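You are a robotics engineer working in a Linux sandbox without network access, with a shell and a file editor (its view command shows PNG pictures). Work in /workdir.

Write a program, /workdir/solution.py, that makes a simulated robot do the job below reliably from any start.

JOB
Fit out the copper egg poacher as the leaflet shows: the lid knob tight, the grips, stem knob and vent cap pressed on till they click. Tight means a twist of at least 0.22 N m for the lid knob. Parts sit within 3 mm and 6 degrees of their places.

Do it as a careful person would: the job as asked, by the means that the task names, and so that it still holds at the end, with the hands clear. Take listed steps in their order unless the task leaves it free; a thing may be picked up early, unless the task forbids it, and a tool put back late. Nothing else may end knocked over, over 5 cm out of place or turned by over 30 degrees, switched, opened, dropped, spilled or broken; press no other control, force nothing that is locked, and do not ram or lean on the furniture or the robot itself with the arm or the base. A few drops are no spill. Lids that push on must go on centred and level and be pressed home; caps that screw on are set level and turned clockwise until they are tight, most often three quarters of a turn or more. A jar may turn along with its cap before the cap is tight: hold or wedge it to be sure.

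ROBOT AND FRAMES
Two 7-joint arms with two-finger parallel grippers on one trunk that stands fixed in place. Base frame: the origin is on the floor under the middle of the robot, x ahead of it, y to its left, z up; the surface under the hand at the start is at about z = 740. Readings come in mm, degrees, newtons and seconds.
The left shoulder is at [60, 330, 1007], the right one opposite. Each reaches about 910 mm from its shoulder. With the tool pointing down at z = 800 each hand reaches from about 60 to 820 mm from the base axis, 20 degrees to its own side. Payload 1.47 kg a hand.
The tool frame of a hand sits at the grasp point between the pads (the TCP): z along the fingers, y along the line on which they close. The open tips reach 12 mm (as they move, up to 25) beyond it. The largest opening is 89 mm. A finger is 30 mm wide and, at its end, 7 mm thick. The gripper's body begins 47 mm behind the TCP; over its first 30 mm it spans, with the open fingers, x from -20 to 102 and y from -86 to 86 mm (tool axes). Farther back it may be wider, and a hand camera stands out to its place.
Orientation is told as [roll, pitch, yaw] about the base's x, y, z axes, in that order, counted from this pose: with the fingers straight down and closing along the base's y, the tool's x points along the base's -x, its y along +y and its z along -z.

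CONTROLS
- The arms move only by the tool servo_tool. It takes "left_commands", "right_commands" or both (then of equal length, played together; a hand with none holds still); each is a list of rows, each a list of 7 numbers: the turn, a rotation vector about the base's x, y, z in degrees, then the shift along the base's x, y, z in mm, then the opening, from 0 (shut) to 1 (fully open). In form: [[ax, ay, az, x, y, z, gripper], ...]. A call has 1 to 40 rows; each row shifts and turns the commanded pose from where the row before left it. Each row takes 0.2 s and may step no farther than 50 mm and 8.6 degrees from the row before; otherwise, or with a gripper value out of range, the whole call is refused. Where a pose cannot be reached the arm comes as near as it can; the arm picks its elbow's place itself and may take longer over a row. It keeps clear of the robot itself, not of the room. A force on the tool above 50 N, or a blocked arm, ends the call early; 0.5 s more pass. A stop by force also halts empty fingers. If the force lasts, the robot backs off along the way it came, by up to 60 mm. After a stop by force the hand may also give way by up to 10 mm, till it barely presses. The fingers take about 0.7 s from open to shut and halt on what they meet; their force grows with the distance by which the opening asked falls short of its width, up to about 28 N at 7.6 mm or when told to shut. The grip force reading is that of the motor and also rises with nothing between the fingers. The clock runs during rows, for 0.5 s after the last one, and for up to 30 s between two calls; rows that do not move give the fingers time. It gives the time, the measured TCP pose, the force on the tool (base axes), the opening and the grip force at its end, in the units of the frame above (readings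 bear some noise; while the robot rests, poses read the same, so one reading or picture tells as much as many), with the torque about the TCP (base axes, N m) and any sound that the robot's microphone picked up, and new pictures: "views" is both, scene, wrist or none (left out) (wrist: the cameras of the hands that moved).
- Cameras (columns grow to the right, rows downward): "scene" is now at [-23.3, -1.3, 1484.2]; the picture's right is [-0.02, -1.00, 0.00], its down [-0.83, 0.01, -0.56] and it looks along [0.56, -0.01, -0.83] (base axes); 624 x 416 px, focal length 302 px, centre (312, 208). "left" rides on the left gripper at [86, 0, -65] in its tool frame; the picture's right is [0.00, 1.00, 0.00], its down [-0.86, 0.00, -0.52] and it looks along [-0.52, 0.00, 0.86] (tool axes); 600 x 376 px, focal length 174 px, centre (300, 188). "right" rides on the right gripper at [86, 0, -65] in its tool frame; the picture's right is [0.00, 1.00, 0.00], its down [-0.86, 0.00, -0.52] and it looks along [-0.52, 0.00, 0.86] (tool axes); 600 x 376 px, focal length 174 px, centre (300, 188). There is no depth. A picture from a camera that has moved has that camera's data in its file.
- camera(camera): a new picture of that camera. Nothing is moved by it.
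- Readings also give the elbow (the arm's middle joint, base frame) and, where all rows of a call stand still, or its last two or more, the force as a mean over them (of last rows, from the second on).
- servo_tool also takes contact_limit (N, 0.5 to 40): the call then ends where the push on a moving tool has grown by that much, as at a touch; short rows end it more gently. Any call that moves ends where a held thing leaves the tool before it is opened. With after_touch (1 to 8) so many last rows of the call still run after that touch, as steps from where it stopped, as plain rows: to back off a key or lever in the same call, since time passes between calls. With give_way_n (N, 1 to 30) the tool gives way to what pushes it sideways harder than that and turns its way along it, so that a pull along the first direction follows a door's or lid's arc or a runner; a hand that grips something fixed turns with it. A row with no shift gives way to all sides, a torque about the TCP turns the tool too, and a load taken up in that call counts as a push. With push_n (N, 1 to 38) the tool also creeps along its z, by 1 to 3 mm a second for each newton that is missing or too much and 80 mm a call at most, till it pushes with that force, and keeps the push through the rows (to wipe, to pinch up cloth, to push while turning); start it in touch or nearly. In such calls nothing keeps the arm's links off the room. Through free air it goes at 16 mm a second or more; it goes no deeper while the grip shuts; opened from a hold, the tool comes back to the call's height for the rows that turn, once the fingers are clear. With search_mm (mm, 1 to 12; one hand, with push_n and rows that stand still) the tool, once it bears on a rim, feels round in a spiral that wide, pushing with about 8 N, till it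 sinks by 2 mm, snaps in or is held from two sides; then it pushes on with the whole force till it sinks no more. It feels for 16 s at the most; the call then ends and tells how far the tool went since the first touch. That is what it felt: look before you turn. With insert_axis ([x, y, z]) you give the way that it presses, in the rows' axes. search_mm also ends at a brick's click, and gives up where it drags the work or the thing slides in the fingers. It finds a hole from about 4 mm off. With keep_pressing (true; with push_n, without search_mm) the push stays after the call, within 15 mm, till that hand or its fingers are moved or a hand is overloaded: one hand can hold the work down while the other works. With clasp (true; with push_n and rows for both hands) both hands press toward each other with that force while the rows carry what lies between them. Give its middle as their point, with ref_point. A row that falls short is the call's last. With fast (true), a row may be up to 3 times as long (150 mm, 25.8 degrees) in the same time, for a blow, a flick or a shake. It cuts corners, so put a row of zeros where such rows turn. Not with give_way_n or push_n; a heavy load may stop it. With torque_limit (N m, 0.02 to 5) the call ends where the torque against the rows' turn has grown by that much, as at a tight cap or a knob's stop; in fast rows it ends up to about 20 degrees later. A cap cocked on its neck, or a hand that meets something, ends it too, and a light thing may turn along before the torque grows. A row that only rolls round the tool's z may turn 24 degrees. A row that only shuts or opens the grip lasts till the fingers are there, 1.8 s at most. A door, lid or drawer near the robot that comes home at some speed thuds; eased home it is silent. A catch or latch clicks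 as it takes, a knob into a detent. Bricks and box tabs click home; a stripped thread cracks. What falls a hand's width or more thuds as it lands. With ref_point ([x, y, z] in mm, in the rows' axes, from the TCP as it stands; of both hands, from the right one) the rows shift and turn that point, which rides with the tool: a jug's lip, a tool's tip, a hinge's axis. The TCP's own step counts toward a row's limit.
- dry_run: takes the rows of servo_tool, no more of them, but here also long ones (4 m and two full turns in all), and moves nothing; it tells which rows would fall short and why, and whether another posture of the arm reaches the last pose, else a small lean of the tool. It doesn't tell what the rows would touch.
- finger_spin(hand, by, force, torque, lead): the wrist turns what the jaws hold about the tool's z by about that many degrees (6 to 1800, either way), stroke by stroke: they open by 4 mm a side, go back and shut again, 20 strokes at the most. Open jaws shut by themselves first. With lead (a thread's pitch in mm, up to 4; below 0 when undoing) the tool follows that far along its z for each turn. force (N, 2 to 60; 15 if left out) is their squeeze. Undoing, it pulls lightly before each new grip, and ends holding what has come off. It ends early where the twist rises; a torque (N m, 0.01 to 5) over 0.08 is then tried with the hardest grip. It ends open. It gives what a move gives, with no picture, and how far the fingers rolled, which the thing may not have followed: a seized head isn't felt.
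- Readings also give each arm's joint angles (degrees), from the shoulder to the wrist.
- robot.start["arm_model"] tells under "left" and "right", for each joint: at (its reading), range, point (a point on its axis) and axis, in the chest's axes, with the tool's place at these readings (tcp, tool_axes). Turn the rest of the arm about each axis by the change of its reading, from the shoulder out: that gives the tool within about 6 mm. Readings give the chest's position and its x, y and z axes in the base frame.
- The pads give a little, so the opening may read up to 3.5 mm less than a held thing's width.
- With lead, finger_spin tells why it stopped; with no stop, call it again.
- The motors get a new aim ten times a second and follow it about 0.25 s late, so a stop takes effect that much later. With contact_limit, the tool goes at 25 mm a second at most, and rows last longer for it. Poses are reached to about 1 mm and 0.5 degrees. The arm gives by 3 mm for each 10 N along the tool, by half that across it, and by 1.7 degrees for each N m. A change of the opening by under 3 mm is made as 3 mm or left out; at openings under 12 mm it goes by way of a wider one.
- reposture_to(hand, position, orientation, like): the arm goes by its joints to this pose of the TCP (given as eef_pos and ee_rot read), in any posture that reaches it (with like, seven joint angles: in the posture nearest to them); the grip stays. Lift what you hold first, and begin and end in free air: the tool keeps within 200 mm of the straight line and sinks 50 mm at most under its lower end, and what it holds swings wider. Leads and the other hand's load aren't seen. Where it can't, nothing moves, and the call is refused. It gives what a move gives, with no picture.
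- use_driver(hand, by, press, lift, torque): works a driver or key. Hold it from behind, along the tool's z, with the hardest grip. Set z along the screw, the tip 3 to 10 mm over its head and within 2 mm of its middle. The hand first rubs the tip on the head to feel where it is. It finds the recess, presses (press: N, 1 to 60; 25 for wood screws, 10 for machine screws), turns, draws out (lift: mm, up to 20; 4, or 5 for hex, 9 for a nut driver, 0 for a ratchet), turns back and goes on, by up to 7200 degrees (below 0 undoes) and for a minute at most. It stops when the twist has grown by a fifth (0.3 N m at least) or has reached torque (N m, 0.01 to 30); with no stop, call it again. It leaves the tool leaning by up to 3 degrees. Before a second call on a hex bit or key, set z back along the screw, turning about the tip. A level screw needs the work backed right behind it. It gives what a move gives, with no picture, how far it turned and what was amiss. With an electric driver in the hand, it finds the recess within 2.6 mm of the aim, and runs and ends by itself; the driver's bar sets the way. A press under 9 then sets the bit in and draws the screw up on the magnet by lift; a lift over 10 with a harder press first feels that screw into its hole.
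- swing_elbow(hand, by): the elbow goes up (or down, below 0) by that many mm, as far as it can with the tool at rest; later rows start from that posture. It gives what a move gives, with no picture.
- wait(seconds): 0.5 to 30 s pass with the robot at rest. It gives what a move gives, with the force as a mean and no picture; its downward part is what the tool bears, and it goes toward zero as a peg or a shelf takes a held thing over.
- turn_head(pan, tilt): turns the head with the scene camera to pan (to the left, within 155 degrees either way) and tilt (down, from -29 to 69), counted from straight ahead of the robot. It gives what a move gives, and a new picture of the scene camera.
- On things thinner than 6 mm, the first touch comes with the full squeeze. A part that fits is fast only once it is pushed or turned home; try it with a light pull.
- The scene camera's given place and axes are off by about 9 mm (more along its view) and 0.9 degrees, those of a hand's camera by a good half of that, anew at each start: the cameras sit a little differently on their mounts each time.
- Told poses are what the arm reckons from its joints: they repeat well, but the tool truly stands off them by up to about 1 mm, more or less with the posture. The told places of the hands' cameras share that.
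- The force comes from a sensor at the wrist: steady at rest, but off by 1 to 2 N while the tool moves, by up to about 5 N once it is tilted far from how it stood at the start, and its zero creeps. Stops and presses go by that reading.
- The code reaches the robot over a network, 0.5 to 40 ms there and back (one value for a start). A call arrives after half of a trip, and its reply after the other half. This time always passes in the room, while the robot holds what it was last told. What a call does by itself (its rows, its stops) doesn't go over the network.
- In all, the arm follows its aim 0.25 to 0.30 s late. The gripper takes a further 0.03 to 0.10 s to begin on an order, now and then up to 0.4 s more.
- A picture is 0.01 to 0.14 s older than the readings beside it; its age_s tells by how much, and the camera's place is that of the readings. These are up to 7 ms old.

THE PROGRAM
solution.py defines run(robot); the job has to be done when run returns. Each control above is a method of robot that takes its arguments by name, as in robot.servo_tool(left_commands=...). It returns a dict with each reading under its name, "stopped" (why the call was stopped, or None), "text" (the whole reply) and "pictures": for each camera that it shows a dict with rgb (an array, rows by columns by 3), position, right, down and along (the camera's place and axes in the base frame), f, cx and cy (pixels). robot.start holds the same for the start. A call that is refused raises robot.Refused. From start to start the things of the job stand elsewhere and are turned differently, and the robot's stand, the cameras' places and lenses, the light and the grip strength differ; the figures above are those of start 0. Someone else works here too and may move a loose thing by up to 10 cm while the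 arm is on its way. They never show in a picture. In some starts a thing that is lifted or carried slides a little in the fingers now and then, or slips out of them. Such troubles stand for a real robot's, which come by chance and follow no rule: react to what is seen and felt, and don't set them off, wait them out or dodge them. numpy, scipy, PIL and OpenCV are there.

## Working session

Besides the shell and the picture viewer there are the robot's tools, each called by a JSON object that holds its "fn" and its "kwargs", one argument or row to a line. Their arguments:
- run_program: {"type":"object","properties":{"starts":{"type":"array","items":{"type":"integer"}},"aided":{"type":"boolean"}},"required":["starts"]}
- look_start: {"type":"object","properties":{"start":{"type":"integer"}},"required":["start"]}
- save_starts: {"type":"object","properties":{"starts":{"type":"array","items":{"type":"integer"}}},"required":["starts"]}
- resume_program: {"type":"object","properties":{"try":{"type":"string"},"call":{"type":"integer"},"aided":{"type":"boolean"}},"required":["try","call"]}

Start 0 reads:
t: 0.0
left_eef_pos: [538.3, 74.9, 1105.1]
left_ee_rot: [-0.1, 0.0, 0.0]
left_wrist_force: [0.0, 0.0, 0.0]
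left_torque: [0.0, 0.0, 0.0]
left_grip_width: 88.8
left_grasp_force: 0.0
left_joint angles: [10.7, 15.0, 21.4, 76.4, -5.4, 89.5, -148.4]
left_elbow: [177.0, 287.9, 1276.8]
right_eef_pos: [393.4, -244.0, 1073.3]
right_ee_rot: [0.0, -0.1, 0.1]
right_wrist_force: [0.0, 0.0, 0.0]
right_torque: [0.0, 0.0, 0.0]
right_grip_width: 88.8
right_grasp_force: 0.0
right_joint angles: [75.7, -40.4, -42.6, 123.0, -26.1, 89.1, -138.9]
right_elbow: [55.0, -494.0, 1255.0]
chest position: [0.1, -0.1, 1007.0]
chest axes: [[1.0, 0.0004, 0.0], [-0.0004, 1.0, 0.0], [0.0, 0.0, 1.0]]
head pan, tilt: [-1.0, 55.7]
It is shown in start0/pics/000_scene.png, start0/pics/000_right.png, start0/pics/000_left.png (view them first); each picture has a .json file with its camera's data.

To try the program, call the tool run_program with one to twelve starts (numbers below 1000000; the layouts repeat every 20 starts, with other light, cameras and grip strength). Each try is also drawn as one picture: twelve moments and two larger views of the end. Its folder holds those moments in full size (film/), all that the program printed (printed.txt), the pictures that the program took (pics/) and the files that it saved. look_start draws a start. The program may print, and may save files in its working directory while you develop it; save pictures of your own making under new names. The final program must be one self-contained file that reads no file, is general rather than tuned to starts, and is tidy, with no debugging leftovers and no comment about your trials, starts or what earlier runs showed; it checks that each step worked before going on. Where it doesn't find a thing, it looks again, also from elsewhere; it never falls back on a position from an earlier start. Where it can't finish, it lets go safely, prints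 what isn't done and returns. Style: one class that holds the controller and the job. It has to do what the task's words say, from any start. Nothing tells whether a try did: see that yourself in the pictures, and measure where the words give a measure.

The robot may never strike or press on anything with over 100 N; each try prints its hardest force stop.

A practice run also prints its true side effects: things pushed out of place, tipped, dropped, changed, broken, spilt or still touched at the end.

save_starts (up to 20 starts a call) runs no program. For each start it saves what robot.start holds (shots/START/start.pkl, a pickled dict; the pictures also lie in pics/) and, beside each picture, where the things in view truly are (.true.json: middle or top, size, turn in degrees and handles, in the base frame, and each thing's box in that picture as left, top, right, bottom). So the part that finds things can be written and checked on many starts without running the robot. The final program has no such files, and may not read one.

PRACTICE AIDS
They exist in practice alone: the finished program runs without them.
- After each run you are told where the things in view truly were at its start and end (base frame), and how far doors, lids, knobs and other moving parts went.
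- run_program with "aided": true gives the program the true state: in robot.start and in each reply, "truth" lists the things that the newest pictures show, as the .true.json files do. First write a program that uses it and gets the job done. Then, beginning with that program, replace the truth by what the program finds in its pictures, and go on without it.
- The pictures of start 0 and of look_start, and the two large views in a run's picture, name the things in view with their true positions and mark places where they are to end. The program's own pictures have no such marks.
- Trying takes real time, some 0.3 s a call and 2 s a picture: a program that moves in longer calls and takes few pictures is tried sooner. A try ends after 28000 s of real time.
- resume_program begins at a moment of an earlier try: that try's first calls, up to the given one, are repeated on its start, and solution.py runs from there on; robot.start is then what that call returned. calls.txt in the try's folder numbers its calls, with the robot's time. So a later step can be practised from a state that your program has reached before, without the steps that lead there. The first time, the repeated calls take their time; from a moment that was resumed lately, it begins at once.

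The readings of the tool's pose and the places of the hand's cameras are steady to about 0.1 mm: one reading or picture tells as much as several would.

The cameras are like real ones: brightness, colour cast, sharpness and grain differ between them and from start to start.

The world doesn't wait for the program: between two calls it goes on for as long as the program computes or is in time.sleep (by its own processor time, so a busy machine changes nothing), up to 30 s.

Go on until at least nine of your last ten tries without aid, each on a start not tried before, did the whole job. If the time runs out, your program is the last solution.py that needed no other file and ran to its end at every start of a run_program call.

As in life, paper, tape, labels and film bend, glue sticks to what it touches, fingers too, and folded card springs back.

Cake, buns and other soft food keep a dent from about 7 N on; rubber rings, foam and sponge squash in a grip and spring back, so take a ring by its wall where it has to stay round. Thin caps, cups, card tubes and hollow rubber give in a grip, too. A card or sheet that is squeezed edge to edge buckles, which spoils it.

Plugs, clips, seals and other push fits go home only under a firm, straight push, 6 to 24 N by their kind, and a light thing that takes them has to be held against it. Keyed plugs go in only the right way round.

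```bash
cd /workdir && ls -laR . | head -50 && cat start0/pics/*.json && nproc && free -g && python3 -V
```

```text
.:
total 16
drwxr-xr-x  4 agent agent 4096 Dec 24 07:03 .
drwxr-xr-x 22 root  root  4096 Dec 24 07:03 ..
drwxr-xr-x  2 agent agent 4096 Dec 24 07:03 pics
drwxr-xr-x  3 agent agent 4096 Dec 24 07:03 start0

./pics:
total 8
drwxr-xr-x 2 agent agent 4096 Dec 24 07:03 .
drwxr-xr-x 4 agent agent 4096 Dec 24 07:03 ..

./start0:
total 12
drwxr-xr-x 3 agent agent 4096 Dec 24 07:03 .
drwxr-xr-x 4 agent agent 4096 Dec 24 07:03 ..
drwxr-xr-x 2 agent agent 4096 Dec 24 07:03 pics

./start0/pics:
total 1040
drwxr-xr-x 2 agent agent   4096 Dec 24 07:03 .
drwxr-xr-x 3 agent agent   4096 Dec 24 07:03 ..
-rw-r--r-- 1 agent agent    194 Jan  1  1970 000_left.json
-rw-r--r-- 1 agent agent 310466 Jan  1  1970 000_left.png
-rw-r--r-- 1 agent agent    195 Jan  1  1970 000_right.json
-rw-r--r-- 1 agent agent 334190 Jan  1  1970 000_right.png
-rw-r--r-- 1 agent agent    196 Jan  1  1970 000_scene.json
-rw-r--r-- 1 agent agent 394045 Jan  1  1970 000_scene.png
{"position": [452.4, 75.4, 1169.6], "right": [-0.0003, 1.0, -0.0023], "down": [0.8551, 0.0014, 0.5185], "along": [0.5185, -0.0019, -0.8551], "f": 174.5, "cx": 300.0, "cy": 188.0, "age_s": 0.106}{"position": [306.7, -244.2, 1137.8], "right": [-0.0007, 1.0, -0.0007], "down": [0.8545, 0.001, 0.5194], "along": [0.5194, -0.0002, -0.8545], "f": 174.5, "cx": 300.0, "cy": 188.0, "age_s": 0.114}{"position": [-23.3, -1.3, 1484.2], "right": [-0.0162, -0.9999, 0.0], "down": [-0.8255, 0.0134, -0.5642], "along": [0.5641, -0.0091, -0.8256], "f": 301.6, "cx": 312.0, "cy": 208.0, "age_s": 0.111}2
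               total        used        free      shared  buff/cache   available
Mem:               3           0           3           0           0           3
Swap:              0           0           0
Python 3.13.15
```

View /workdir/start0/pics/000_scene.png

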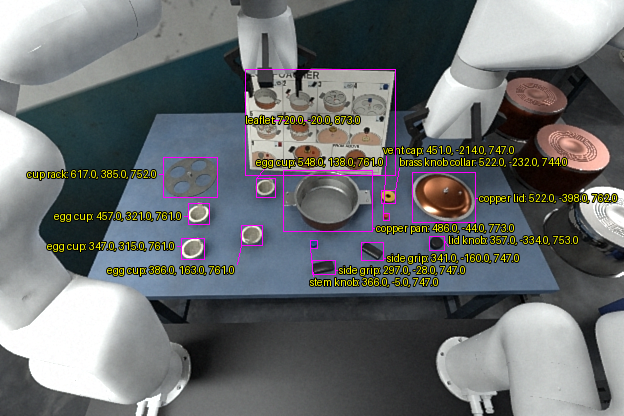

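View /workdir/start0/pics/000_right.png

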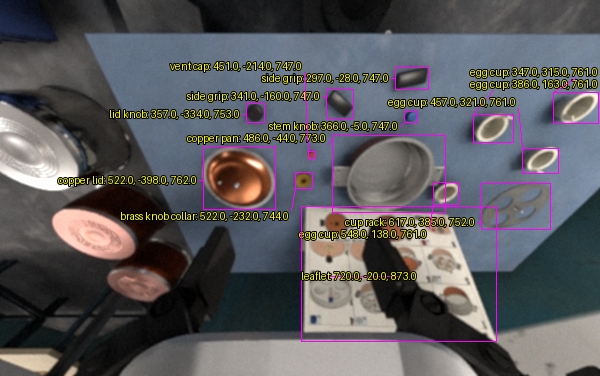

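View /workdir/start0/pics/000_left.png

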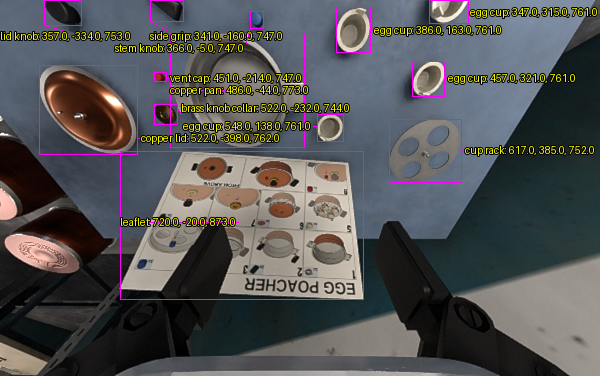

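{"fn": "save_starts", "kwargs": {
  "starts": [0,1,2,3,4,5,6,7,8,9,10,11,12,13,14,15,16,17,18,19]
}}

```text
shots/0: start.pkl, pics/000_scene.true.json, pics/000_right.true.json, pics/000_left.true.json
shots/1: start.pkl, pics/000_scene.true.json, pics/000_right.true.json, pics/000_left.true.json
shots/2: start.pkl, pics/000_scene.true.json, pics/000_right.true.json, pics/000_left.true.json
shots/3: start.pkl, pics/000_scene.true.json, pics/000_right.true.json, pics/000_left.true.json
shots/4: start.pkl, pics/000_scene.true.json, pics/000_right.true.json, pics/000_left.true.json
shots/5: start.pkl, pics/000_scene.true.json, pics/000_right.true.json, pics/000_left.true.json
shots/6: start.pkl, pics/000_scene.true.json, pics/000_right.true.json, pics/000_left.true.json
shots/7: start.pkl, pics/000_scene.true.json, pics/000_right.true.json, pics/000_left.true.json
shots/8: start.pkl, pics/000_scene.true.json, pics/000_right.true.json, pics/000_left.true.json
shots/9: start.pkl, pics/000_scene.true.json, pics/000_right.true.json, pics/000_left.true.json
shots/10: start.pkl, pics/000_scene.true.json, pics/000_right.true.json, pics/000_left.true.json
shots/11: start.pkl, pics/000_scene.true.json, pics/000_right.true.json, pics/000_left.true.json
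shots/12: start.pkl, pics/000_scene.true.json, pics/000_right.true.json, pics/000_left.true.json
shots/13: start.pkl, pics/000_scene.true.json, pics/000_right.true.json, pics/000_left.true.json
shots/14: start.pkl, pics/000_scene.true.json, pics/000_right.true.json, pics/000_left.true.json
shots/15: start.pkl, pics/000_scene.true.json, pics/000_right.true.json, pics/000_left.true.json
shots/16: start.pkl, pics/000_scene.true.json, pics/000_right.true.json, pics/000_left.true.json
shots/17: start.pkl, pics/000_scene.true.json, pics/000_right.true.json, pics/000_left.true.json
shots/18: start.pkl, pics/000_scene.true.json, pics/000_right.true.json, pics/000_left.true.json
shots/19: start.pkl, pics/000_scene.true.json, pics/000_right.true.json, pics/000_left.true.json
```

```bash
cd /workdir && ls shots/0/pics && cat shots/0/pics/000_scene.true.json && python3 -c "
import pickle
s=pickle.load(open('shots/0/start.pkl','rb'))
for k,v in s.items():
    if k!='pictures': print(k, v)
print(s['pictures'].keys(), s['pictures']['scene'].keys())
"; pip list 2>/dev/null
```

```text
000_left.json
000_left.png
000_left.true.json
000_right.json
000_right.png
000_right.true.json
000_scene.json
000_scene.png
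000_scene.true.json
{"time_s": 0.0, "things": [{"name": "copper pan", "centre": [486.0, -44.0, 773.0], "size": [246.0, 181.0, 66.0], "yaw": -90.0, "tilt": 0, "foot_top_z": [740.0, 806.0], "box": [283, 170, 372, 231]}, {"name": "cup rack", "centre": [617.0, 385.0, 752.0], "size": [167.0, 167.0, 24.0], "yaw": 114.0, "tilt": 0, "foot_top_z": [740.0, 764.0], "box": [163, 157, 217, 197]}, {"name": "egg cup", "centre": [386.0, 163.0, 761.0], "size": [56.0, 56.0, 42.0], "yaw": 164.0, "tilt": 0, "foot_top_z": [740.0, 782.0], "box": [241, 225, 262, 245]}, {"name": "egg cup", "centre": [457.0, 321.0, 761.0], "size": [56.0, 56.0, 42.0], "yaw": -9.0, "tilt": 0, "foot_top_z": [740.0, 782.0], "box": [188, 203, 209, 224]}, {"name": "egg cup", "centre": [347.0, 315.0, 761.0], "size": [56.0, 56.0, 42.0], "yaw": -47.0, "tilt": 0, "foot_top_z": [740.0, 782.0], "box": [181, 238, 204, 259]}, {"name": "egg cup", "centre": [548.0, 138.0, 761.0], "size": [56.0, 56.0, 42.0], "yaw": -40.0, "tilt": 0, "foot_top_z": [740.0, 782.0], "box": [256, 178, 275, 197]}, {"name": "copper lid", "centre": [522.0, -398.0, 762.0], "size": [183.0, 183.0, 44.0], "yaw": -100.0, "tilt": 0, "foot_top_z": [740.0, 783.0], "box": [412, 172, 475, 222]}, {"name": "brass knob collar", "centre": [522.0, -232.0, 744.0], "size": [42.0, 42.0, 9.0], "yaw": -102.0, "tilt": 0, "foot_top_z": [740.0, 749.0], "box": [381, 190, 395, 203]}, {"name": "side grip", "centre": [297.0, -28.0, 747.0], "size": [28.0, 56.0, 15.0], "yaw": -169.0, "tilt": 0, "foot_top_z": [740.0, 755.0], "box": [312, 260, 335, 274]}, {"name": "side grip", "centre": [341.0, -160.0, 747.0], "size": [28.0, 56.0, 15.0], "yaw": 143.0, "tilt": 0, "foot_top_z": [740.0, 755.0], "box": [361, 242, 383, 260]}, {"name": "stem knob", "centre": [366.0, -5.0, 747.0], "size": [20.0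, 20.0, 14.0], "yaw": -38.0, "tilt": 0, "foot_top_z": [740.0, 754.0], "box": [310, 240, 317, 248]}, {"name": "lid knob", "centre": [357.0, -334.0, 753.0], "size": [34.0, 34.0, 26.0], "yaw": -94.0, "tilt": 0, "foot_top_z": [740.0, 766.0], "box": [429, 236, 444, 250]}, {"name": "vent cap", "centre": [451.0, -214.0, 747.0], "size": [15.0, 15.0, 14.0], "yaw": 8.0, "tilt": 0, "foot_top_z": [740.0, 754.0], "box": [383, 213, 389, 220]}, {"name": "leaflet", "centre": [720.0, -20.0, 873.0], "size": [420.0, 193.0, 265.0], "yaw": -94.0, "tilt": 0, "foot_top_z": [740.0, 1005.0], "box": [245, 69, 395, 175]}]}stopped None
text t: 0.0
left_eef_pos: [538.3, 74.9, 1105.1]
left_ee_rot: [-0.1, 0.0, 0.0]
left_wrist_force: [0.0, 0.0, 0.0]
left_torque: [0.0, 0.0, 0.0]
left_grip_width: 88.8
left_grasp_force: 0.0
left_joint angles: [10.7, 15.0, 21.4, 76.4, -5.4, 89.5, -148.4]
left_elbow: [177.0, 287.9, 1276.8]
right_eef_pos: [393.4, -244.0, 1073.3]
right_ee_rot: [0.0, -0.1, 0.1]
right_wrist_force: [0.0, 0.0, 0.0]
right_torque: [0.0, 0.0, 0.0]
right_grip_width: 88.8
right_grasp_force: 0.0
right_joint angles: [75.7, -40.4, -42.6, 123.0, -26.1, 89.1, -138.9]
right_elbow: [55.0, -494.0, 1255.0]
chest position: [0.1, -0.1, 1007.0]
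chest axes: [[1.0, 0.0004, 0.0], [-0.0004, 1.0, 0.0], [0.0, 0.0, 1.0]]
head pan, tilt: [-1.0, 55.7]
t 0.0
left_eef_pos [538.3, 74.9, 1105.1]
left_ee_rot [-0.1, 0.0, 0.0]
left_wrist_force [0.0, 0.0, 0.0]
left_torque [0.0, 0.0, 0.0]
left_grip_width 88.8
left_grasp_force 0.0
left_joint angles [10.7, 15.0, 21.4, 76.4, -5.4, 89.5, -148.4]
left_elbow [177.0, 287.9, 1276.8]
right_eef_pos [393.4, -244.0, 1073.3]
right_ee_rot [0.0, -0.1, 0.1]
right_wrist_force [0.0, 0.0, 0.0]
right_torque [0.0, 0.0, 0.0]
right_grip_width 88.8
right_grasp_force 0.0
right_joint angles [75.7, -40.4, -42.6, 123.0, -26.1, 89.1, -138.9]
right_elbow [55.0, -494.0, 1255.0]
chest position [0.1, -0.1, 1007.0]
chest axes [[1.0, 0.0004, 0.0], [-0.0004, 1.0, 0.0], [0.0, 0.0, 1.0]]
head pan, tilt [-1.0, 55.7]
arm_model {'left': {'at': [10.75, 15.02, 21.44, 76.44, -5.39, 89.47, -148.42], 'range': [[-175.0, 175.0], [-116.0, 118.0], [-175.0, 175.0], [-3.0, 181.0], [-175.0, 175.0], [-95.0, 178.0], [-175.0, 175.0]], 'point': [[60.0, 330.0, 0.0], [60.0, 330.0, 0.0], [134.6, 315.8, 283.0], [177.4, 288.2, 270.3], [473.6, 114.8, 344.7], [473.6, 114.8, 344.7], [538.4, 74.9, 247.8]], 'axis': [[0.0, 0.0, -1.0], [0.1865, 0.9825, 0.0], [-0.2547, 0.0483, -0.9658], [0.5205, 0.8486, -0.0948], [-0.852, 0.5235, 0.0081], [0.5235, 0.852, -0.0009], [-0.0004, 0.0013, 1.0]], 'slides': [False, False, False, False, False, False, False], 'tcp': [538.5, 74.7, 98.0], 'tool_axes': [[-1.0, -0.0003, -0.0004], [-0.0003, 1.0, -0.0013], [0.0004, -0.0013, -1.0]]}, 'right': {'at': [75.66, -40.43, -42.55, 123.01, -26.05, 89.13, -138.93], 'range': [[-175.0, 175.0], [-116.0, 118.0], [-175.0, 175.0], [-3.0, 181.0], [-175.0, 175.0], [-95.0, 178.0], [-175.0, 175.0]], 'point': [[60.0, -330.0, 0.0], [60.0, -330.0, 0.0], [12.9, -514.1, 223.0], [54.6, -494.4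, 248.1], [335.8, -294.2, 313.0], [335.8, -294.2, 313.0], [393.1, -244.2, 216.0]], 'axis': [[0.0, 0.0, 1.0], [-0.9689, 0.2476, 0.0], [-0.1606, -0.6283, 0.7612], [-0.5862, 0.6812, 0.4386], [0.7534, 0.6574, -0.014], [-0.6575, 0.7535, -0.0006], [0.0013, 0.0003, -1.0]], 'slides': [False, False, False, False, False, False, False], 'tcp': [393.3, -244.1, 66.2], 'tool_axes': [[-1.0, -0.0006, -0.0013], [-0.0006, 1.0, 0.0003], [0.0013, 0.0003, -1.0]]}}
dict_keys(['scene', 'right', 'left']) dict_keys(['position', 'right', 'down', 'along', 'f', 'cx', 'cy', 'age_s', 'rgb'])
```

```bash
cd /workdir && mkdir -p w && python3 -c "
import cv2, numpy as np
ims=[cv2.imread(f'shots/{i}/pics/000_scene.png') for i in range(20)]
for k in range(4):
    sub=ims[k*6:k*6+6]
    while len(sub)<6: sub.append(np.zeros_like(ims[0]))
    m=np.vstack([np.hstack(sub[i:i+2]) for i in (0,2,4)])
    cv2.imwrite(f'w/m{k}.png',m)
"
```

```text
(no output)
```

View /workdir/w/m0.png

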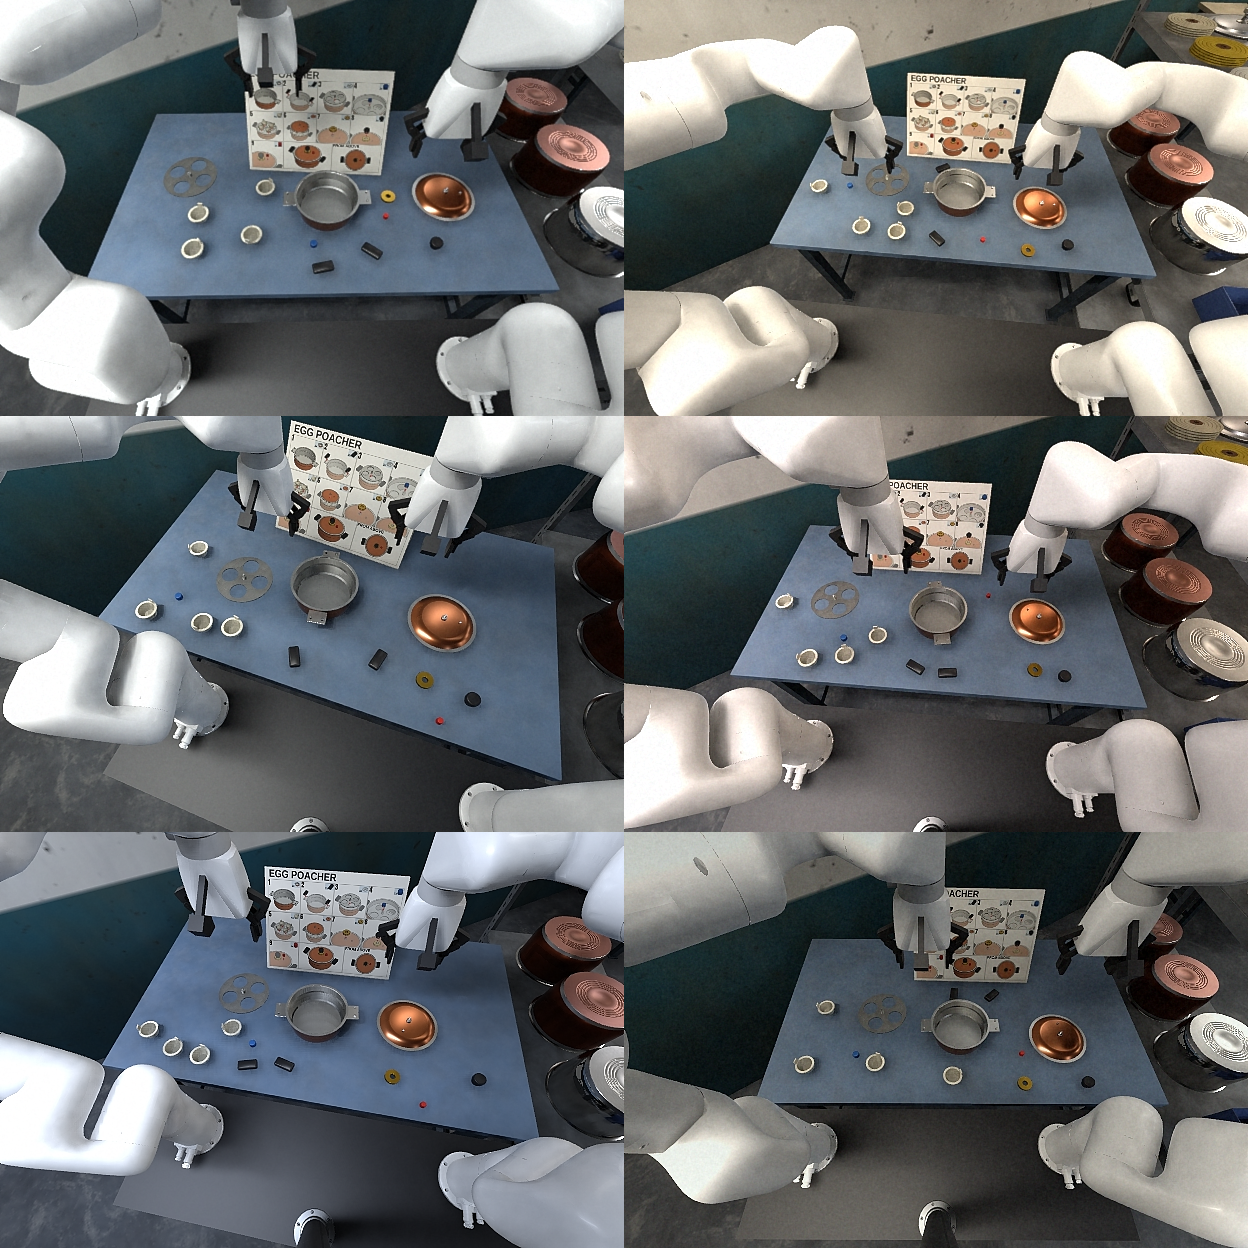

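View /workdir/w/m1.png

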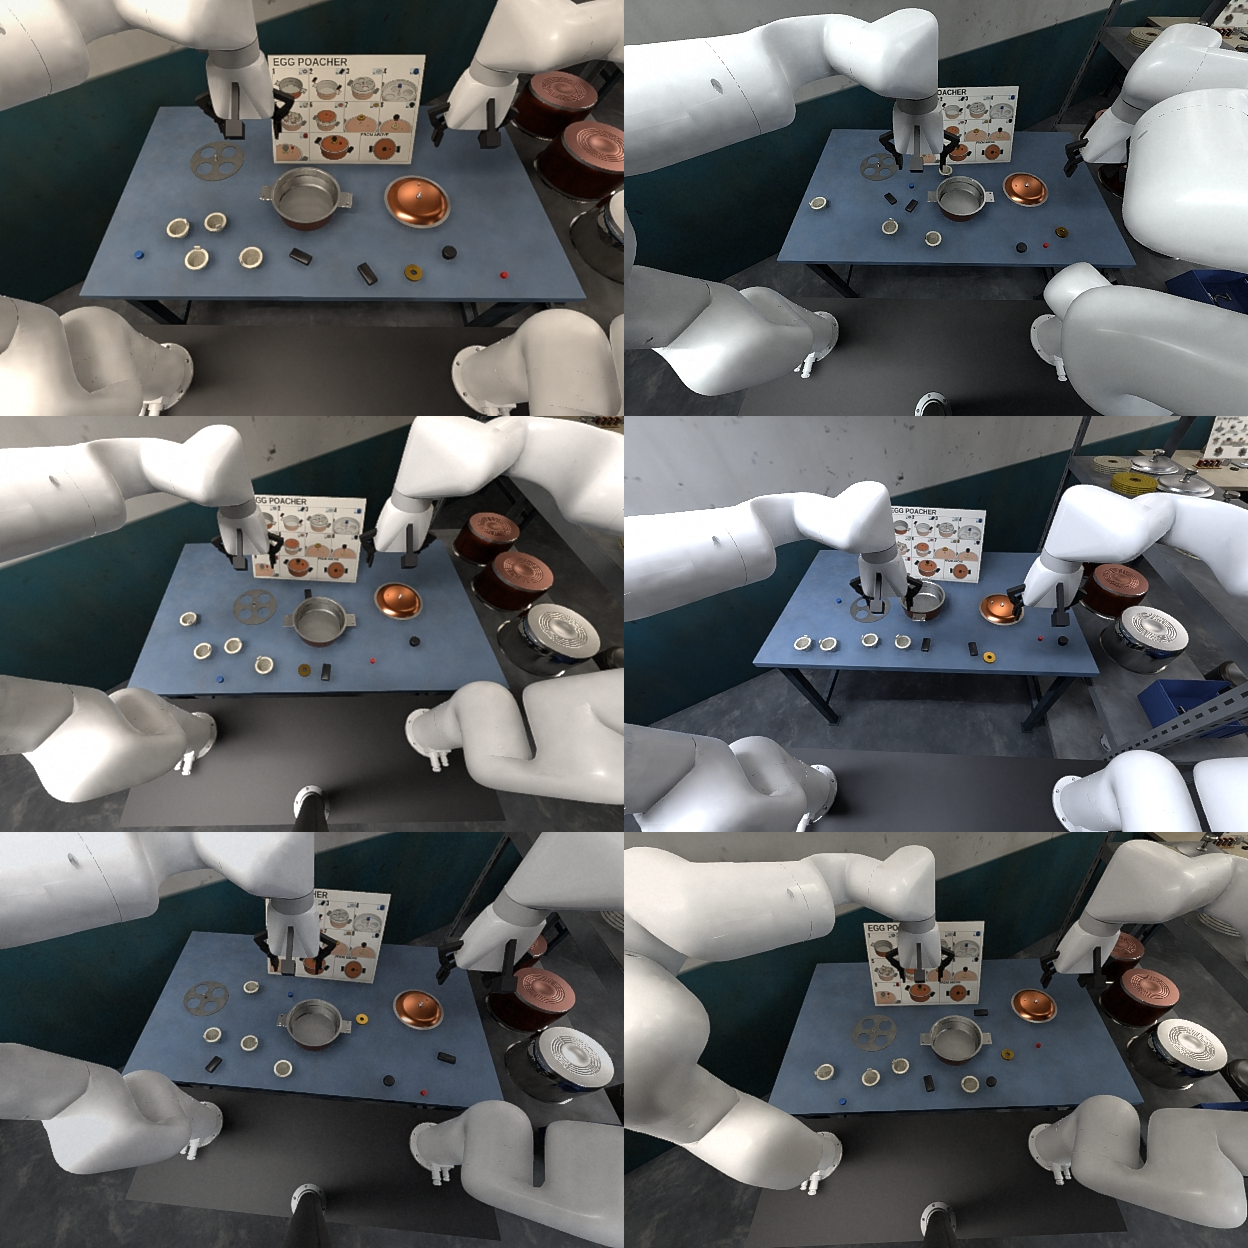

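```bash
cd /workdir && python3 -c "
import json,pickle
for i in range(20):
    T={}
    t=json.load(open(f'shots/{i}/pics/000_scene.true.json'))['things']
    s=pickle.load(open(f'shots/{i}/start.pkl','rb'))
    print(i, s['left_eef_pos'], s['right_eef_pos'], s['head pan, tilt'], s['chest position'])
    print('   ', '; '.join('%s %d,%d,%d y%d'%(x['name'].replace('copper ','').replace('brass knob ',''),*x['centre'],x['yaw'])+(' t%d'%x['tilt'] if x['tilt'] else '') for x in t))
" | cut -c1-480; python3 -c "import cv2,scipy,numpy;print(cv2.__version__,scipy.__version__,numpy.__version__)"
```

```text
0 [538.3, 74.9, 1105.1] [393.4, -244.0, 1073.3] [-1.0, 55.7] [0.1, -0.1, 1007.0]
    pan 486,-44,773 y-90; cup rack 617,385,752 y114; egg cup 386,163,761 y164; egg cup 457,321,761 y-9; egg cup 347,315,761 y-47; egg cup 548,138,761 y-40; lid 522,-398,762 y-100; collar 522,-232,744 y-102; side grip 297,-28,747 y-169; side grip 341,-160,747 y143; stem knob 366,-5,747 y-38; lid knob 357,-334,753 y-94; vent cap 451,-214,747 y8; leaflet 720,-20,873 y-94
1 [415.3, 205.0, 1040.5] [464.1, -205.4, 997.5] [5.5, 54.2] [-0.1, -0.1, 1007.0]
    pan 565,-20,773 y-90; cup rack 637,255,752 y-73; egg cup 397,173,761 y-19; egg cup 405,290,761 y7; egg cup 560,487,761 y110; egg cup 489,159,761 y77; lid 551,-304,762 y-94; collar 378,-245,744 y5; side grip 392,42,747 y-43; side grip 707,47,747 y-148; stem knob 587,386,747 y-85; lid knob 402,-367,753 y-140; vent cap 402,-105,747 y154
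2 [432.3, 275.6, 1005.1] [461.1, -40.0, 1025.2] [19.6, 61.1] [-0.1, 0.0, 1007.0]
    pan 464,161,773 y-172; cup rack 443,402,752 y-43; egg cup 273,352,761 y-7; egg cup 243,596,761 y-11; egg cup 487,574,761 y124; egg cup 259,434,761 y177; lid 484,-169,762 y-91; collar 305,-155,744 y-53; side grip 255,171,747 y115; side grip 318,-33,747 y73; stem knob 319,549,747 y62; lid knob 289,-266,753 y-157; vent cap 217,-203,747 y-28; leaflet 744,179,873 y-96
3 [367.1, 136.6, 1093.4] [429.4, -172.7, 1005.1] [4.4, 57.8] [-0.1, 0.0, 1007.1]
    pan 475,31,773 y-169; cup rack 531,399,752 y78; egg cup 490,555,761 y-37; egg cup 309,297,761 y13; egg cup 291,403,761 y97; egg cup 384,212,761 y23; lid 495,-298,762 y50; collar 316,-270,744 y96; side grip 295,84,747 y-28; side grip 285,-12,747 y-173; stem knob 376,324,747 y152; lid knob 298,-349,753 y-95; vent cap 588,-141,747 y58
4 [389.9, 249.3, 1100.3] [447.7, -117.3, 1028.7] [10.0, 60.8] [-0.0, 0.1, 1007.0]
    pan 438,90,773 y-83; cup rack 504,347,752 y78; egg cup 260,481,761 y-19; egg cup 250,394,761 y-7; egg cup 305,578,761 y100; egg cup 354,333,761 y104; lid 468,-185,762 y157; collar 289,-150,744 y-89; side grip 252,257,747 y-164; side grip 272,154,747 y165; stem knob 321,263,747 y117; lid knob 317,-377,753 y93; vent cap 224,-232,747 y39; leaflet 727,92,873 y-88
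5 [389.6, 30.0, 1086.0] [357.1, -293.8, 1104.8] [-0.1, 60.2] [0.0, -0.0, 1007.1]
    pan 415,-70,773 y-90; cup rack 498,192,752 y22; egg cup 256,-44,761 y-72; egg cup 503,381,761 y89; egg cup 290,401,761 y76; egg cup 297,189,761 y-18; lid 397,-391,762 y-4; collar 240,-260,744 y78; side grip 574,-58,747 y-97; side grip 571,-195,747 y43; stem knob 333,258,747 y-3; lid knob 241,-443,753 y115; vent cap 339,-267,747 y177
6 [442.1, 136.3, 1064.2] [481.1, -291.1, 1004.8] [-0.1, 55.9] [-0.1, -0.1, 1007.0]
    pan 487,40,773 y84; cup rack 665,324,752 y-178; egg cup 422,279,761 y-145; egg cup 403,374,761 y-65; egg cup 315,306,761 y-1; egg cup 319,173,761 y120; lid 505,-270,762 y-10; collar 290,-225,744 y-129; side grip 331,51,747 y151; side grip 285,-112,747 y-60; stem knob 334,463,747 y-106; lid knob 339,-319,753 y54; vent cap 284,-442,747 y107; leaflet 744,-67,873 y-90
7 [389.1, 36.8, 1086.7] [382.8, -366.0, 1075.0] [0.4, 54.8] [-0.1, -0.2, 1007.1]
    pan 517,-90,773 y-90; cup rack 720,253,752 y-94; egg cup 398,162,761 y-11; egg cup 356,9,761 y86; egg cup 499,444,761 y128; egg cup 678,-38,761 y5; lid 597,-362,762 y91; collar 398,-453,744 y112; side grip 538,179,747 y-49; side grip 505,94,747 y-120; stem knob 606,102,747 y-43; lid knob 330,-291,753 y174; vent cap 345,-381,747 y-166
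8 [440.2, 143.3, 1032.1] [416.9, -200.9, 1054.9] [-0.5, 59.2] [-0.0, -0.1, 1006.9]
    pan 410,-32,773 y-90; cup rack 510,211,752 y-85; egg cup 330,258,761 y-53; egg cup 441,438,761 y-145; egg cup 313,355,761 y-81; egg cup 260,148,761 y39; lid 525,-339,762 y73; collar 249,20,744 y-74; side grip 555,7,747 y94; side grip 240,-49,747 y-99; stem knob 221,287,747 y-139; lid knob 341,-355,753 y-125; vent cap 277,-205,747 y-174; leaflet 734,14,873 y-95
9 [439.3, 146.4, 1038.7] [409.5, -215.8, 1045.9] [2.6, 48.6] [-0.1, 0.2, 1007.1]
    pan 720,99,773 y178; cup rack 710,318,752 y-79; egg cup 501,421,761 y89; egg cup 524,275,761 y87; egg cup 501,516,761 y-22; egg cup 519,155,761 y56; lid 715,-225,762 y70; collar 476,-153,744 y2; side grip 522,73,747 y85; side grip 509,-98,747 y98; stem knob 740,460,747 y-4; lid knob 550,-424,753 y-51; vent cap 565,-349,747 y-27
10 [384.1, 74.3, 1061.4] [360.0, -291.1, 1084.3] [4.5, 61.2] [0.2, 0.0, 1006.8]
    pan 401,31,773 y-92; cup rack 509,451,752 y82; egg cup 243,115,761 y155; egg cup 341,368,761 y140; egg cup 557,283,761 y-78; egg cup 322,238,761 y-79; lid 530,-343,762 y-44; collar 464,-136,744 y179; side grip 243,342,747 y64; side grip 336,-414,747 y-16; stem knob 552,134,747 y-172; lid knob 236,-216,753 y-174; vent cap 211,-323,747 y-19; leaflet 742,26,873 y-92
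11 [462.5, 25.6, 1029.4] [408.3, -339.1, 1050.1] [-2.2, 58.0] [0.1, -0.2, 1007.1]
    pan 406,-80,773 y-92; cup rack 478,219,752 y-98; egg cup 249,-116,761 y82; egg cup 282,205,761 y12; egg cup 308,359,761 y111; egg cup 322,110,761 y64; lid 586,-415,762 y75; collar 363,-264,744 y13; side grip 263,16,747 y-78; side grip 553,-195,747 y1; stem knob 213,290,747 y-175; lid knob 258,-187,753 y-83; vent cap 395,-383,747 y84; leaflet 701,18,873 y-90
12 [369.8, 129.0, 1075.2] [413.7, -264.7, 1060.2] [3.8, 56.9] [-0.1, 0.1, 1007.1]
    pan 465,30,773 y-90; cup rack 588,306,752 y-97; egg cup 390,545,761 y141; egg cup 419,232,761 y8; egg cup 308,423,761 y-58; egg cup 606,87,761 y-60; lid 524,-301,762 y-78; collar 405,-459,744 y154; side grip 324,12,747 y97; side grip 280,-190,747 y153; stem knob 394,395,747 y56; lid knob 300,-51,753 y177; vent cap 340,-190,747 y166
13 [435.0, 158.0, 1024.7] [407.6, -219.6, 1053.8] [2.6, 53.9] [0.1, -0.1, 1007.0]
    pan 565,-20,773 y-90; cup rack 723,330,752 y164; egg cup 398,159,761 y-12; egg cup 519,339,761 y-1; egg cup 423,420,761 y15; egg cup 560,178,761 y46; lid 576,-376,762 y-89; collar 467,-199,744 y-91; side grip 369,-38,747 y-174; side grip 403,32,747 y68; stem knob 459,229,747 y-137; lid knob 436,-33,753 y-78; vent cap 545,-183,747 y-148
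14 [406.5, 221.2, 1032.6] [424.2, -184.9, 1065.5] [10.3, 50.7] [0.0, 0.0, 1007.0]
    pan 639,96,773 y-94; cup rack 700,374,752 y-73; egg cup 446,328,761 y-12; egg cup 542,449,761 y-22; egg cup 559,620,761 y-46; egg cup 534,307,761 y61; lid 670,-203,762 y37; collar 495,-83,744 y-50; side grip 417,112,747 y-174; side grip 496,157,747 y-3; stem knob 445,220,747 y-51; lid knob 494,-163,753 y66; vent cap 585,-378,747 y5
15 [424.2, 185.5, 1081.2] [416.1, -202.8, 1028.4] [-2.3, 59.7] [0.1, -0.1, 1007.0]
    pan 415,-20,773 y-90; cup rack 563,240,752 y119; egg cup 241,207,761 y102; egg cup 371,426,761 y112; egg cup 265,21,761 y-85; egg cup 369,319,761 y-141; lid 452,-362,762 y-107; collar 286,-172,744 y-93; side grip 545,29,747 y-171; side grip 274,113,747 y92; stem knob 461,469,747 y139; lid knob 263,-284,753 y93; vent cap 212,-232,747 y-78; leaflet 684,-101,873 y-90
16 [383.4, 258.5, 1068.9] [433.7, -161.1, 1064.5] [11.7, 59.0] [-0.1, -0.1, 1006.9]
    pan 440,103,773 y177; cup rack 597,336,752 y-61; egg cup 362,376,761 y-65; egg cup 256,484,761 y-141; egg cup 426,628,761 y0; egg cup 418,267,761 y19; lid 473,-199,762 y34; collar 255,42,744 y-119; side grip 270,179,747 y-26; side grip 255,-45,747 y35; stem knob 526,520,747 y81; lid knob 223,-273,753 y-54; vent cap 280,-184,747 y-17; leaflet 744,-24,873 y-91
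17 [435.0, 157.4, 1043.5] [413.2, -207.7, 1060.0] [2.4, 54.9] [0.0, -0.0, 1007.0]
    pan 515,30,773 y-90; cup rack 621,296,752 y-74; egg cup 353,174,761 y-16; egg cup 403,347,761 y148; egg cup 595,485,761 y-154; egg cup 463,243,761 y51; lid 568,-258,762 y-70; collar 385,-199,744 y84; side grip 372,48,747 y-135; side grip 345,-53,747 y-168; stem knob 475,550,747 y166; lid knob 351,-326,753 y-142; vent cap 308,-210,747 y-12
18 [439.2, 146.3, 1061.7] [397.1, -237.9, 1053.5] [5.0, 59.0] [0.1, 0.0, 1007.1]
    pan 421,23,773 y-90; cup rack 518,298,752 y-175; egg cup 312,461,761 y160; egg cup 291,350,761 y29; egg cup 518,480,761 y103; egg cup 368,238,761 y48; lid 533,-329,762 y-41; collar 312,-157,744 y-168; side grip 273,142,747 y161; side grip 284,32,747 y14; stem knob 237,255,747 y-97; lid knob 285,-279,753 y94; vent cap 339,-330,747 y72; leaflet 744,84,873 y-96
19 [399.3, 233.7, 1046.4] [380.0, -94.9, 1096.6] [9.3, 58.2] [-0.1, -0.1, 1007.0]
    pan 415,80,773 y-90; cup rack 601,448,752 y74; egg cup 248,276,761 y-32; egg cup 370,586,761 y-31; egg cup 554,261,761 y-51; egg cup 340,279,761 y85; lid 433,-282,762 y144; collar 242,-106,744 y47; side grip 564,20,747 y137; side grip 537,-101,747 y155; stem knob 424,298,747 y-76; lid knob 448,-104,753 y-126; vent cap 315,-96,747 y165; leaflet 724,22,873 y-91
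4.12.0 1.16.1 2.3.5
```

```bash
cd /workdir && cat > w/base.py <<'EOF'
import numpy as np, cv2, pickle, math
from scipy.spatial.transform import Rotation as Rot
R0 = np.diag([-1.0, 1.0, -1.0])
def rpy(r, p, y):
    return Rot.from_euler('xyz', [r, p, y], degrees=True).as_matrix() @ R0
class Base:
    def __init__(s, robot):
        s.r = robot; s.last = robot.start
        s.cmd = {h: s.pose(h) for h in ('left', 'right')}
        s.g = {h: s.last[h + '_grip_width'] / 88.8 for h in ('left', 'right')}
        s.log = []
    def pose(s, h):
        return np.array(s.last[h + '_eef_pos'], float), rpy(*s.last[h + '_ee_rot'])
    def go(s, h, p=None, R=None, g=None, step=40, ang=8, hold=0, **kw):
        p0, Ra = s.pose(h)
        p = p0 if p is None else np.array(p, float); R = Ra if R is None else R
        if g is not None: s.g[h] = g
        rv = Rot.from_matrix(R @ Ra.T).as_rotvec(degrees=True)
        n = max(1, math.ceil(np.linalg.norm(p - p0) / step), math.ceil(np.linalg.norm(rv) / ang))
        rows = [[*map(float, rv / n), *map(float, (p - p0) / n), min(1.0, s.g[h])]] * n + [[0] * 6 + [min(1.0, s.g[h])]] * hold
        while rows:
            s.last = s.r.servo_tool(**{h + '_commands': rows[:40]}, **kw); rows = rows[40:]
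            if s.last['stopped']: print('STOP', s.last['stopped']); break
        return s.last
    def snap(s, cam, tag=''):
        o = s.r.camera(camera=cam)
        pic = dict(o['pictures'][cam]); pic['tag'] = tag; pic['cam'] = cam
        pic['state'] = {k: v for k, v in s.last.items() if k not in ('pictures', 'arm_model')}
        pic['truth'] = o.get('truth')
        s.log.append(pic)
        return pic
    def save(s):
        pickle.dump(s.log, open('log.pkl', 'wb'))
EOF
cat w/base.py > solution.py; cat >> solution.py <<'EOF'
def run(robot):
    b = Base(robot)
    print(robot.start.get('truth'))
    b.go('left', [400, 350, 1100])
    print(b.last['text'])
    o = robot.camera(camera='scene'); print(o.keys()); print(o['text'])
    R = rpy(0, -30, 0)
    print(R)
    n = np.array([-0.83, 0, 0.56]); up = np.array([0.56, 0, 0.83])
    c = np.array([712, -20, 873.])
    for v in (90, 10, -70):
        for u in (-150, -50, 50, 150):
            cam = c + up * v + np.array([0, u, 0]) + n * 150 + np.array([1,0,0]) * u * 0.07
            p = cam - R @ np.array([86, 0, -65.])
            if p[2] < 850: p[2] = 850
            b.go('right', p, R, 1.0)
            print(p, b.last['right_eef_pos'])
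            b.snap('right', f'leaf{u},{v}')
    b.save()
EOF
```

```text
(no output)
```

{"fn": "run_program", "kwargs": {
  "starts": [0],
  "aided": true
}}

```text
start 0: the program ran to its end; ended at 22 s after 26 calls; force stops 0; side effects: none; picture: runs/002_start0/film.png
truly, at the start (base frame, mm): copper pan middle [486.0, -44.0, 773.0], turned -90.0 degrees; cup rack middle [617.0, 385.0, 752.0], turned 114.0 degrees; egg cup middle [386.0, 163.0, 761.0], turned 164.0 degrees; egg cup middle [457.0, 321.0, 761.0], turned -9.0 degrees; egg cup middle [347.0, 315.0, 761.0], turned -47.0 degrees; egg cup middle [548.0, 138.0, 761.0], turned -40.0 degrees; copper lid middle [522.0, -398.0, 762.0], turned -100.0 degrees; brass knob collar middle [522.0, -232.0, 744.0], turned -102.0 degrees; side grip middle [297.0, -28.0, 747.0], turned -169.0 degrees; side grip middle [341.0, -160.0, 747.0], turned 143.0 degrees; stem knob middle [366.0, -5.0, 747.0], turned -38.0 degrees; lid knob middle [357.0, -334.0, 753.0], turned -94.0 degrees; vent cap middle [451.0, -214.0, 747.0], turned 8.0 degrees; leaflet middle [720.0, -20.0, 873.0], turned -94.0 degrees
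truly, at the end (base frame, mm): copper pan middle [486.0, -44.0, 773.0], turned -90.0 degrees; cup rack middle [617.0, 385.0, 752.0], turned 114.0 degrees; egg cup middle [386.0, 163.0, 761.0], turned 164.0 degrees; egg cup middle [457.0, 321.0, 761.0], turned -9.0 degrees; egg cup middle [347.0, 315.0, 761.0], turned -47.0 degrees; egg cup middle [548.0, 138.0, 761.0], turned -40.0 degrees; copper lid middle [522.0, -398.0, 762.0], turned -100.0 degrees; brass knob collar middle [522.0, -232.0, 744.0], turned -102.0 degrees; side grip middle [297.0, -28.0, 747.0], turned -169.0 degrees; side grip middle [341.0, -160.0, 747.0], turned 143.0 degrees; stem knob middle [366.0, -5.0, 747.0], turned -38.0 degrees; lid knob middle [357.0, -334.0, 753.0], turned -94.0 degrees; vent cap middle [451.0, -214.0, 747.0], turned 8.0 degrees; leaflet middle [720.0, -20.0, 873.0], turned -94.0 degrees
6.0, 15.0], 'yaw': -169.0, 'tilt': 0, 'foot_top_z': [740.0, 755.0]}, {'name': 'side grip', 'centre': [341.0, -160.0, 747.0], 'size': [28.0, 56.0, 15.0], 'yaw': 143.0, 'tilt': 0, 'foot_top_z': [740.0, 755.0]}, {'name': 'stem knob', 'centre': [366.0, -5.0, 747.0], 'size': [20.0, 20.0, 14.0], 'yaw': -38.0, 'tilt': 0, 'foot_top_z': [740.0, 754.0]}, {'name': 'lid knob', 'centre': [357.0, -334.0, 753.0], 'size': [34.0, 34.0, 26.0], 'yaw': -94.0, 'tilt': 0, 'foot_top_z': [740.0, 766.0]}, {'name': 'vent cap', 'centre': [451.0, -214.0, 747.0], 'size': [15.0, 15.0, 14.0], 'yaw': 8.0, 'tilt': 0, 'foot_top_z': [740.0, 754.0]}, {'name': 'leaflet', 'centre': [720.0, -20.0, 873.0], 'size': [420.0, 193.0, 265.0], 'yaw': -94.0, 'tilt': 0, 'foot_top_z': [740.0, 1005.0]}]
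t: 2.2
left_eef_pos: [400.0, 349.8, 1099.5]
left_ee_rot: [-0.2, -0.1, 0.0]
left_wrist_force: [-0.1, 0.2, -0.1]
left_torque: [-0.05, 0.0, -0.02]
left_grip_width: 88.8
left_grasp_force: 0.1
left_joint angles: [19.1, -27.8, -16.7, 120.2, -7.5, 86.5, -175.4]
left_elbow: [-21.9, 374.1, 1290.1]
right_eef_pos: [393.4, -244.1, 1073.2]
right_ee_rot: [0.1, -0.1, 0.1]
right_wrist_force: [0.0, -0.1, 0.3]
right_torque: [0.02, 0.01, 0.01]
right_grip_width: 88.8
right_grasp_force: 0.0
right_joint angles: [75.7, -40.4, -42.6, 123.0, -26.0, 89.1, -139.0]
right_elbow: [55.0, -494.0, 1255.0]
left joints allow a turn about the tool's z of: [0.0, -360.0]
chest position: [0.1, -0.2, 1007.0]
chest axes: [[1.0, 0.0001, 0.0], [-0.0001, 1.0, 0.0001], [0.0, -0.0001, 1.0]]
head pan, tilt: [-1.0, 55.7]
dict_keys(['stopped', 'text', 'taken', 'truth', 'pictures'])
taken
[[-0.8660254  0.         0.5      ]
 [ 0.         1.         0.       ]
 [-0.5        0.        -0.8660254]]
[ 734.37818473 -170.         1018.40834875] [734.2, -169.9, 1018.6]
[ 741.37818473  -70.         1018.40834875] [742.4, -72.1, 1018.1]
[ 748.37818473   30.         1018.40834875] [745.4, -7.6, 1017.7]
[ 755.37818473  130.         1018.40834875] [745.3, -6.1, 1018.1]
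[ 689.57818473 -170.          952.00834875] [688.4, -168.5, 952.1]
[696.57818473 -70.         952.00834875] [698.2, -71.7, 952.1]
[703.57818473  30.         952.00834875] [702.8, 30.0, 951.8]
[710.57818473 130.         952.00834875] [704.0, 45.1, 952.6]
[ 644.77818473 -170.          885.60834875] [644.6, -168.5, 884.9]
[651.77818473 -70.         885.60834875] [652.5, -72.8, 886.1]
[658.77818473  30.         885.60834875] [657.9, 30.8, 885.0]
[665.77818473 130.         885.60834875] [661.9, 78.8, 884.8]
```

```bash
cd /workdir && ls runs/002_start0 runs/002_start0/pics | head -60; cat runs/002_start0/calls.txt | head -8; python3 -c "
import pickle,cv2,numpy as np
L=pickle.load(open('runs/002_start0/log.pkl','rb'))
ims=[cv2.rotate(p['rgb'][...,::-1].copy(),cv2.ROTATE_180) for p in L]
m=np.vstack([np.hstack(ims[i*4:i*4+3][::-1]) for i in range(3)])
cv2.imwrite('w/a.png',m)
"
```

```text
runs/002_start0:
calls.txt
film
film.png
log.pkl
pics
printed.txt
solution.py

runs/002_start0/pics:
000_left.json
000_left.png
000_right.json
000_right.png
000_scene.json
000_scene.png
002_scene.json
002_scene.png
004_right.json
004_right.png
006_right.json
006_right.png
009_right.json
009_right.png
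011_right.json
011_right.png
013_right.json
013_right.png
016_right.json
016_right.png
018_right.json
018_right.png
020_right.json
020_right.png
022_right.json
022_right.png
025_right.json
025_right.png
027_right.json
027_right.png
029_right.json
029_right.png
1 2.2 s servo_tool
2 2.2 s camera
3 4.6 s servo_tool
4 4.6 s camera
5 6.5 s servo_tool
6 6.5 s camera
7 7.7 s servo_tool
8 7.8 s camera
```

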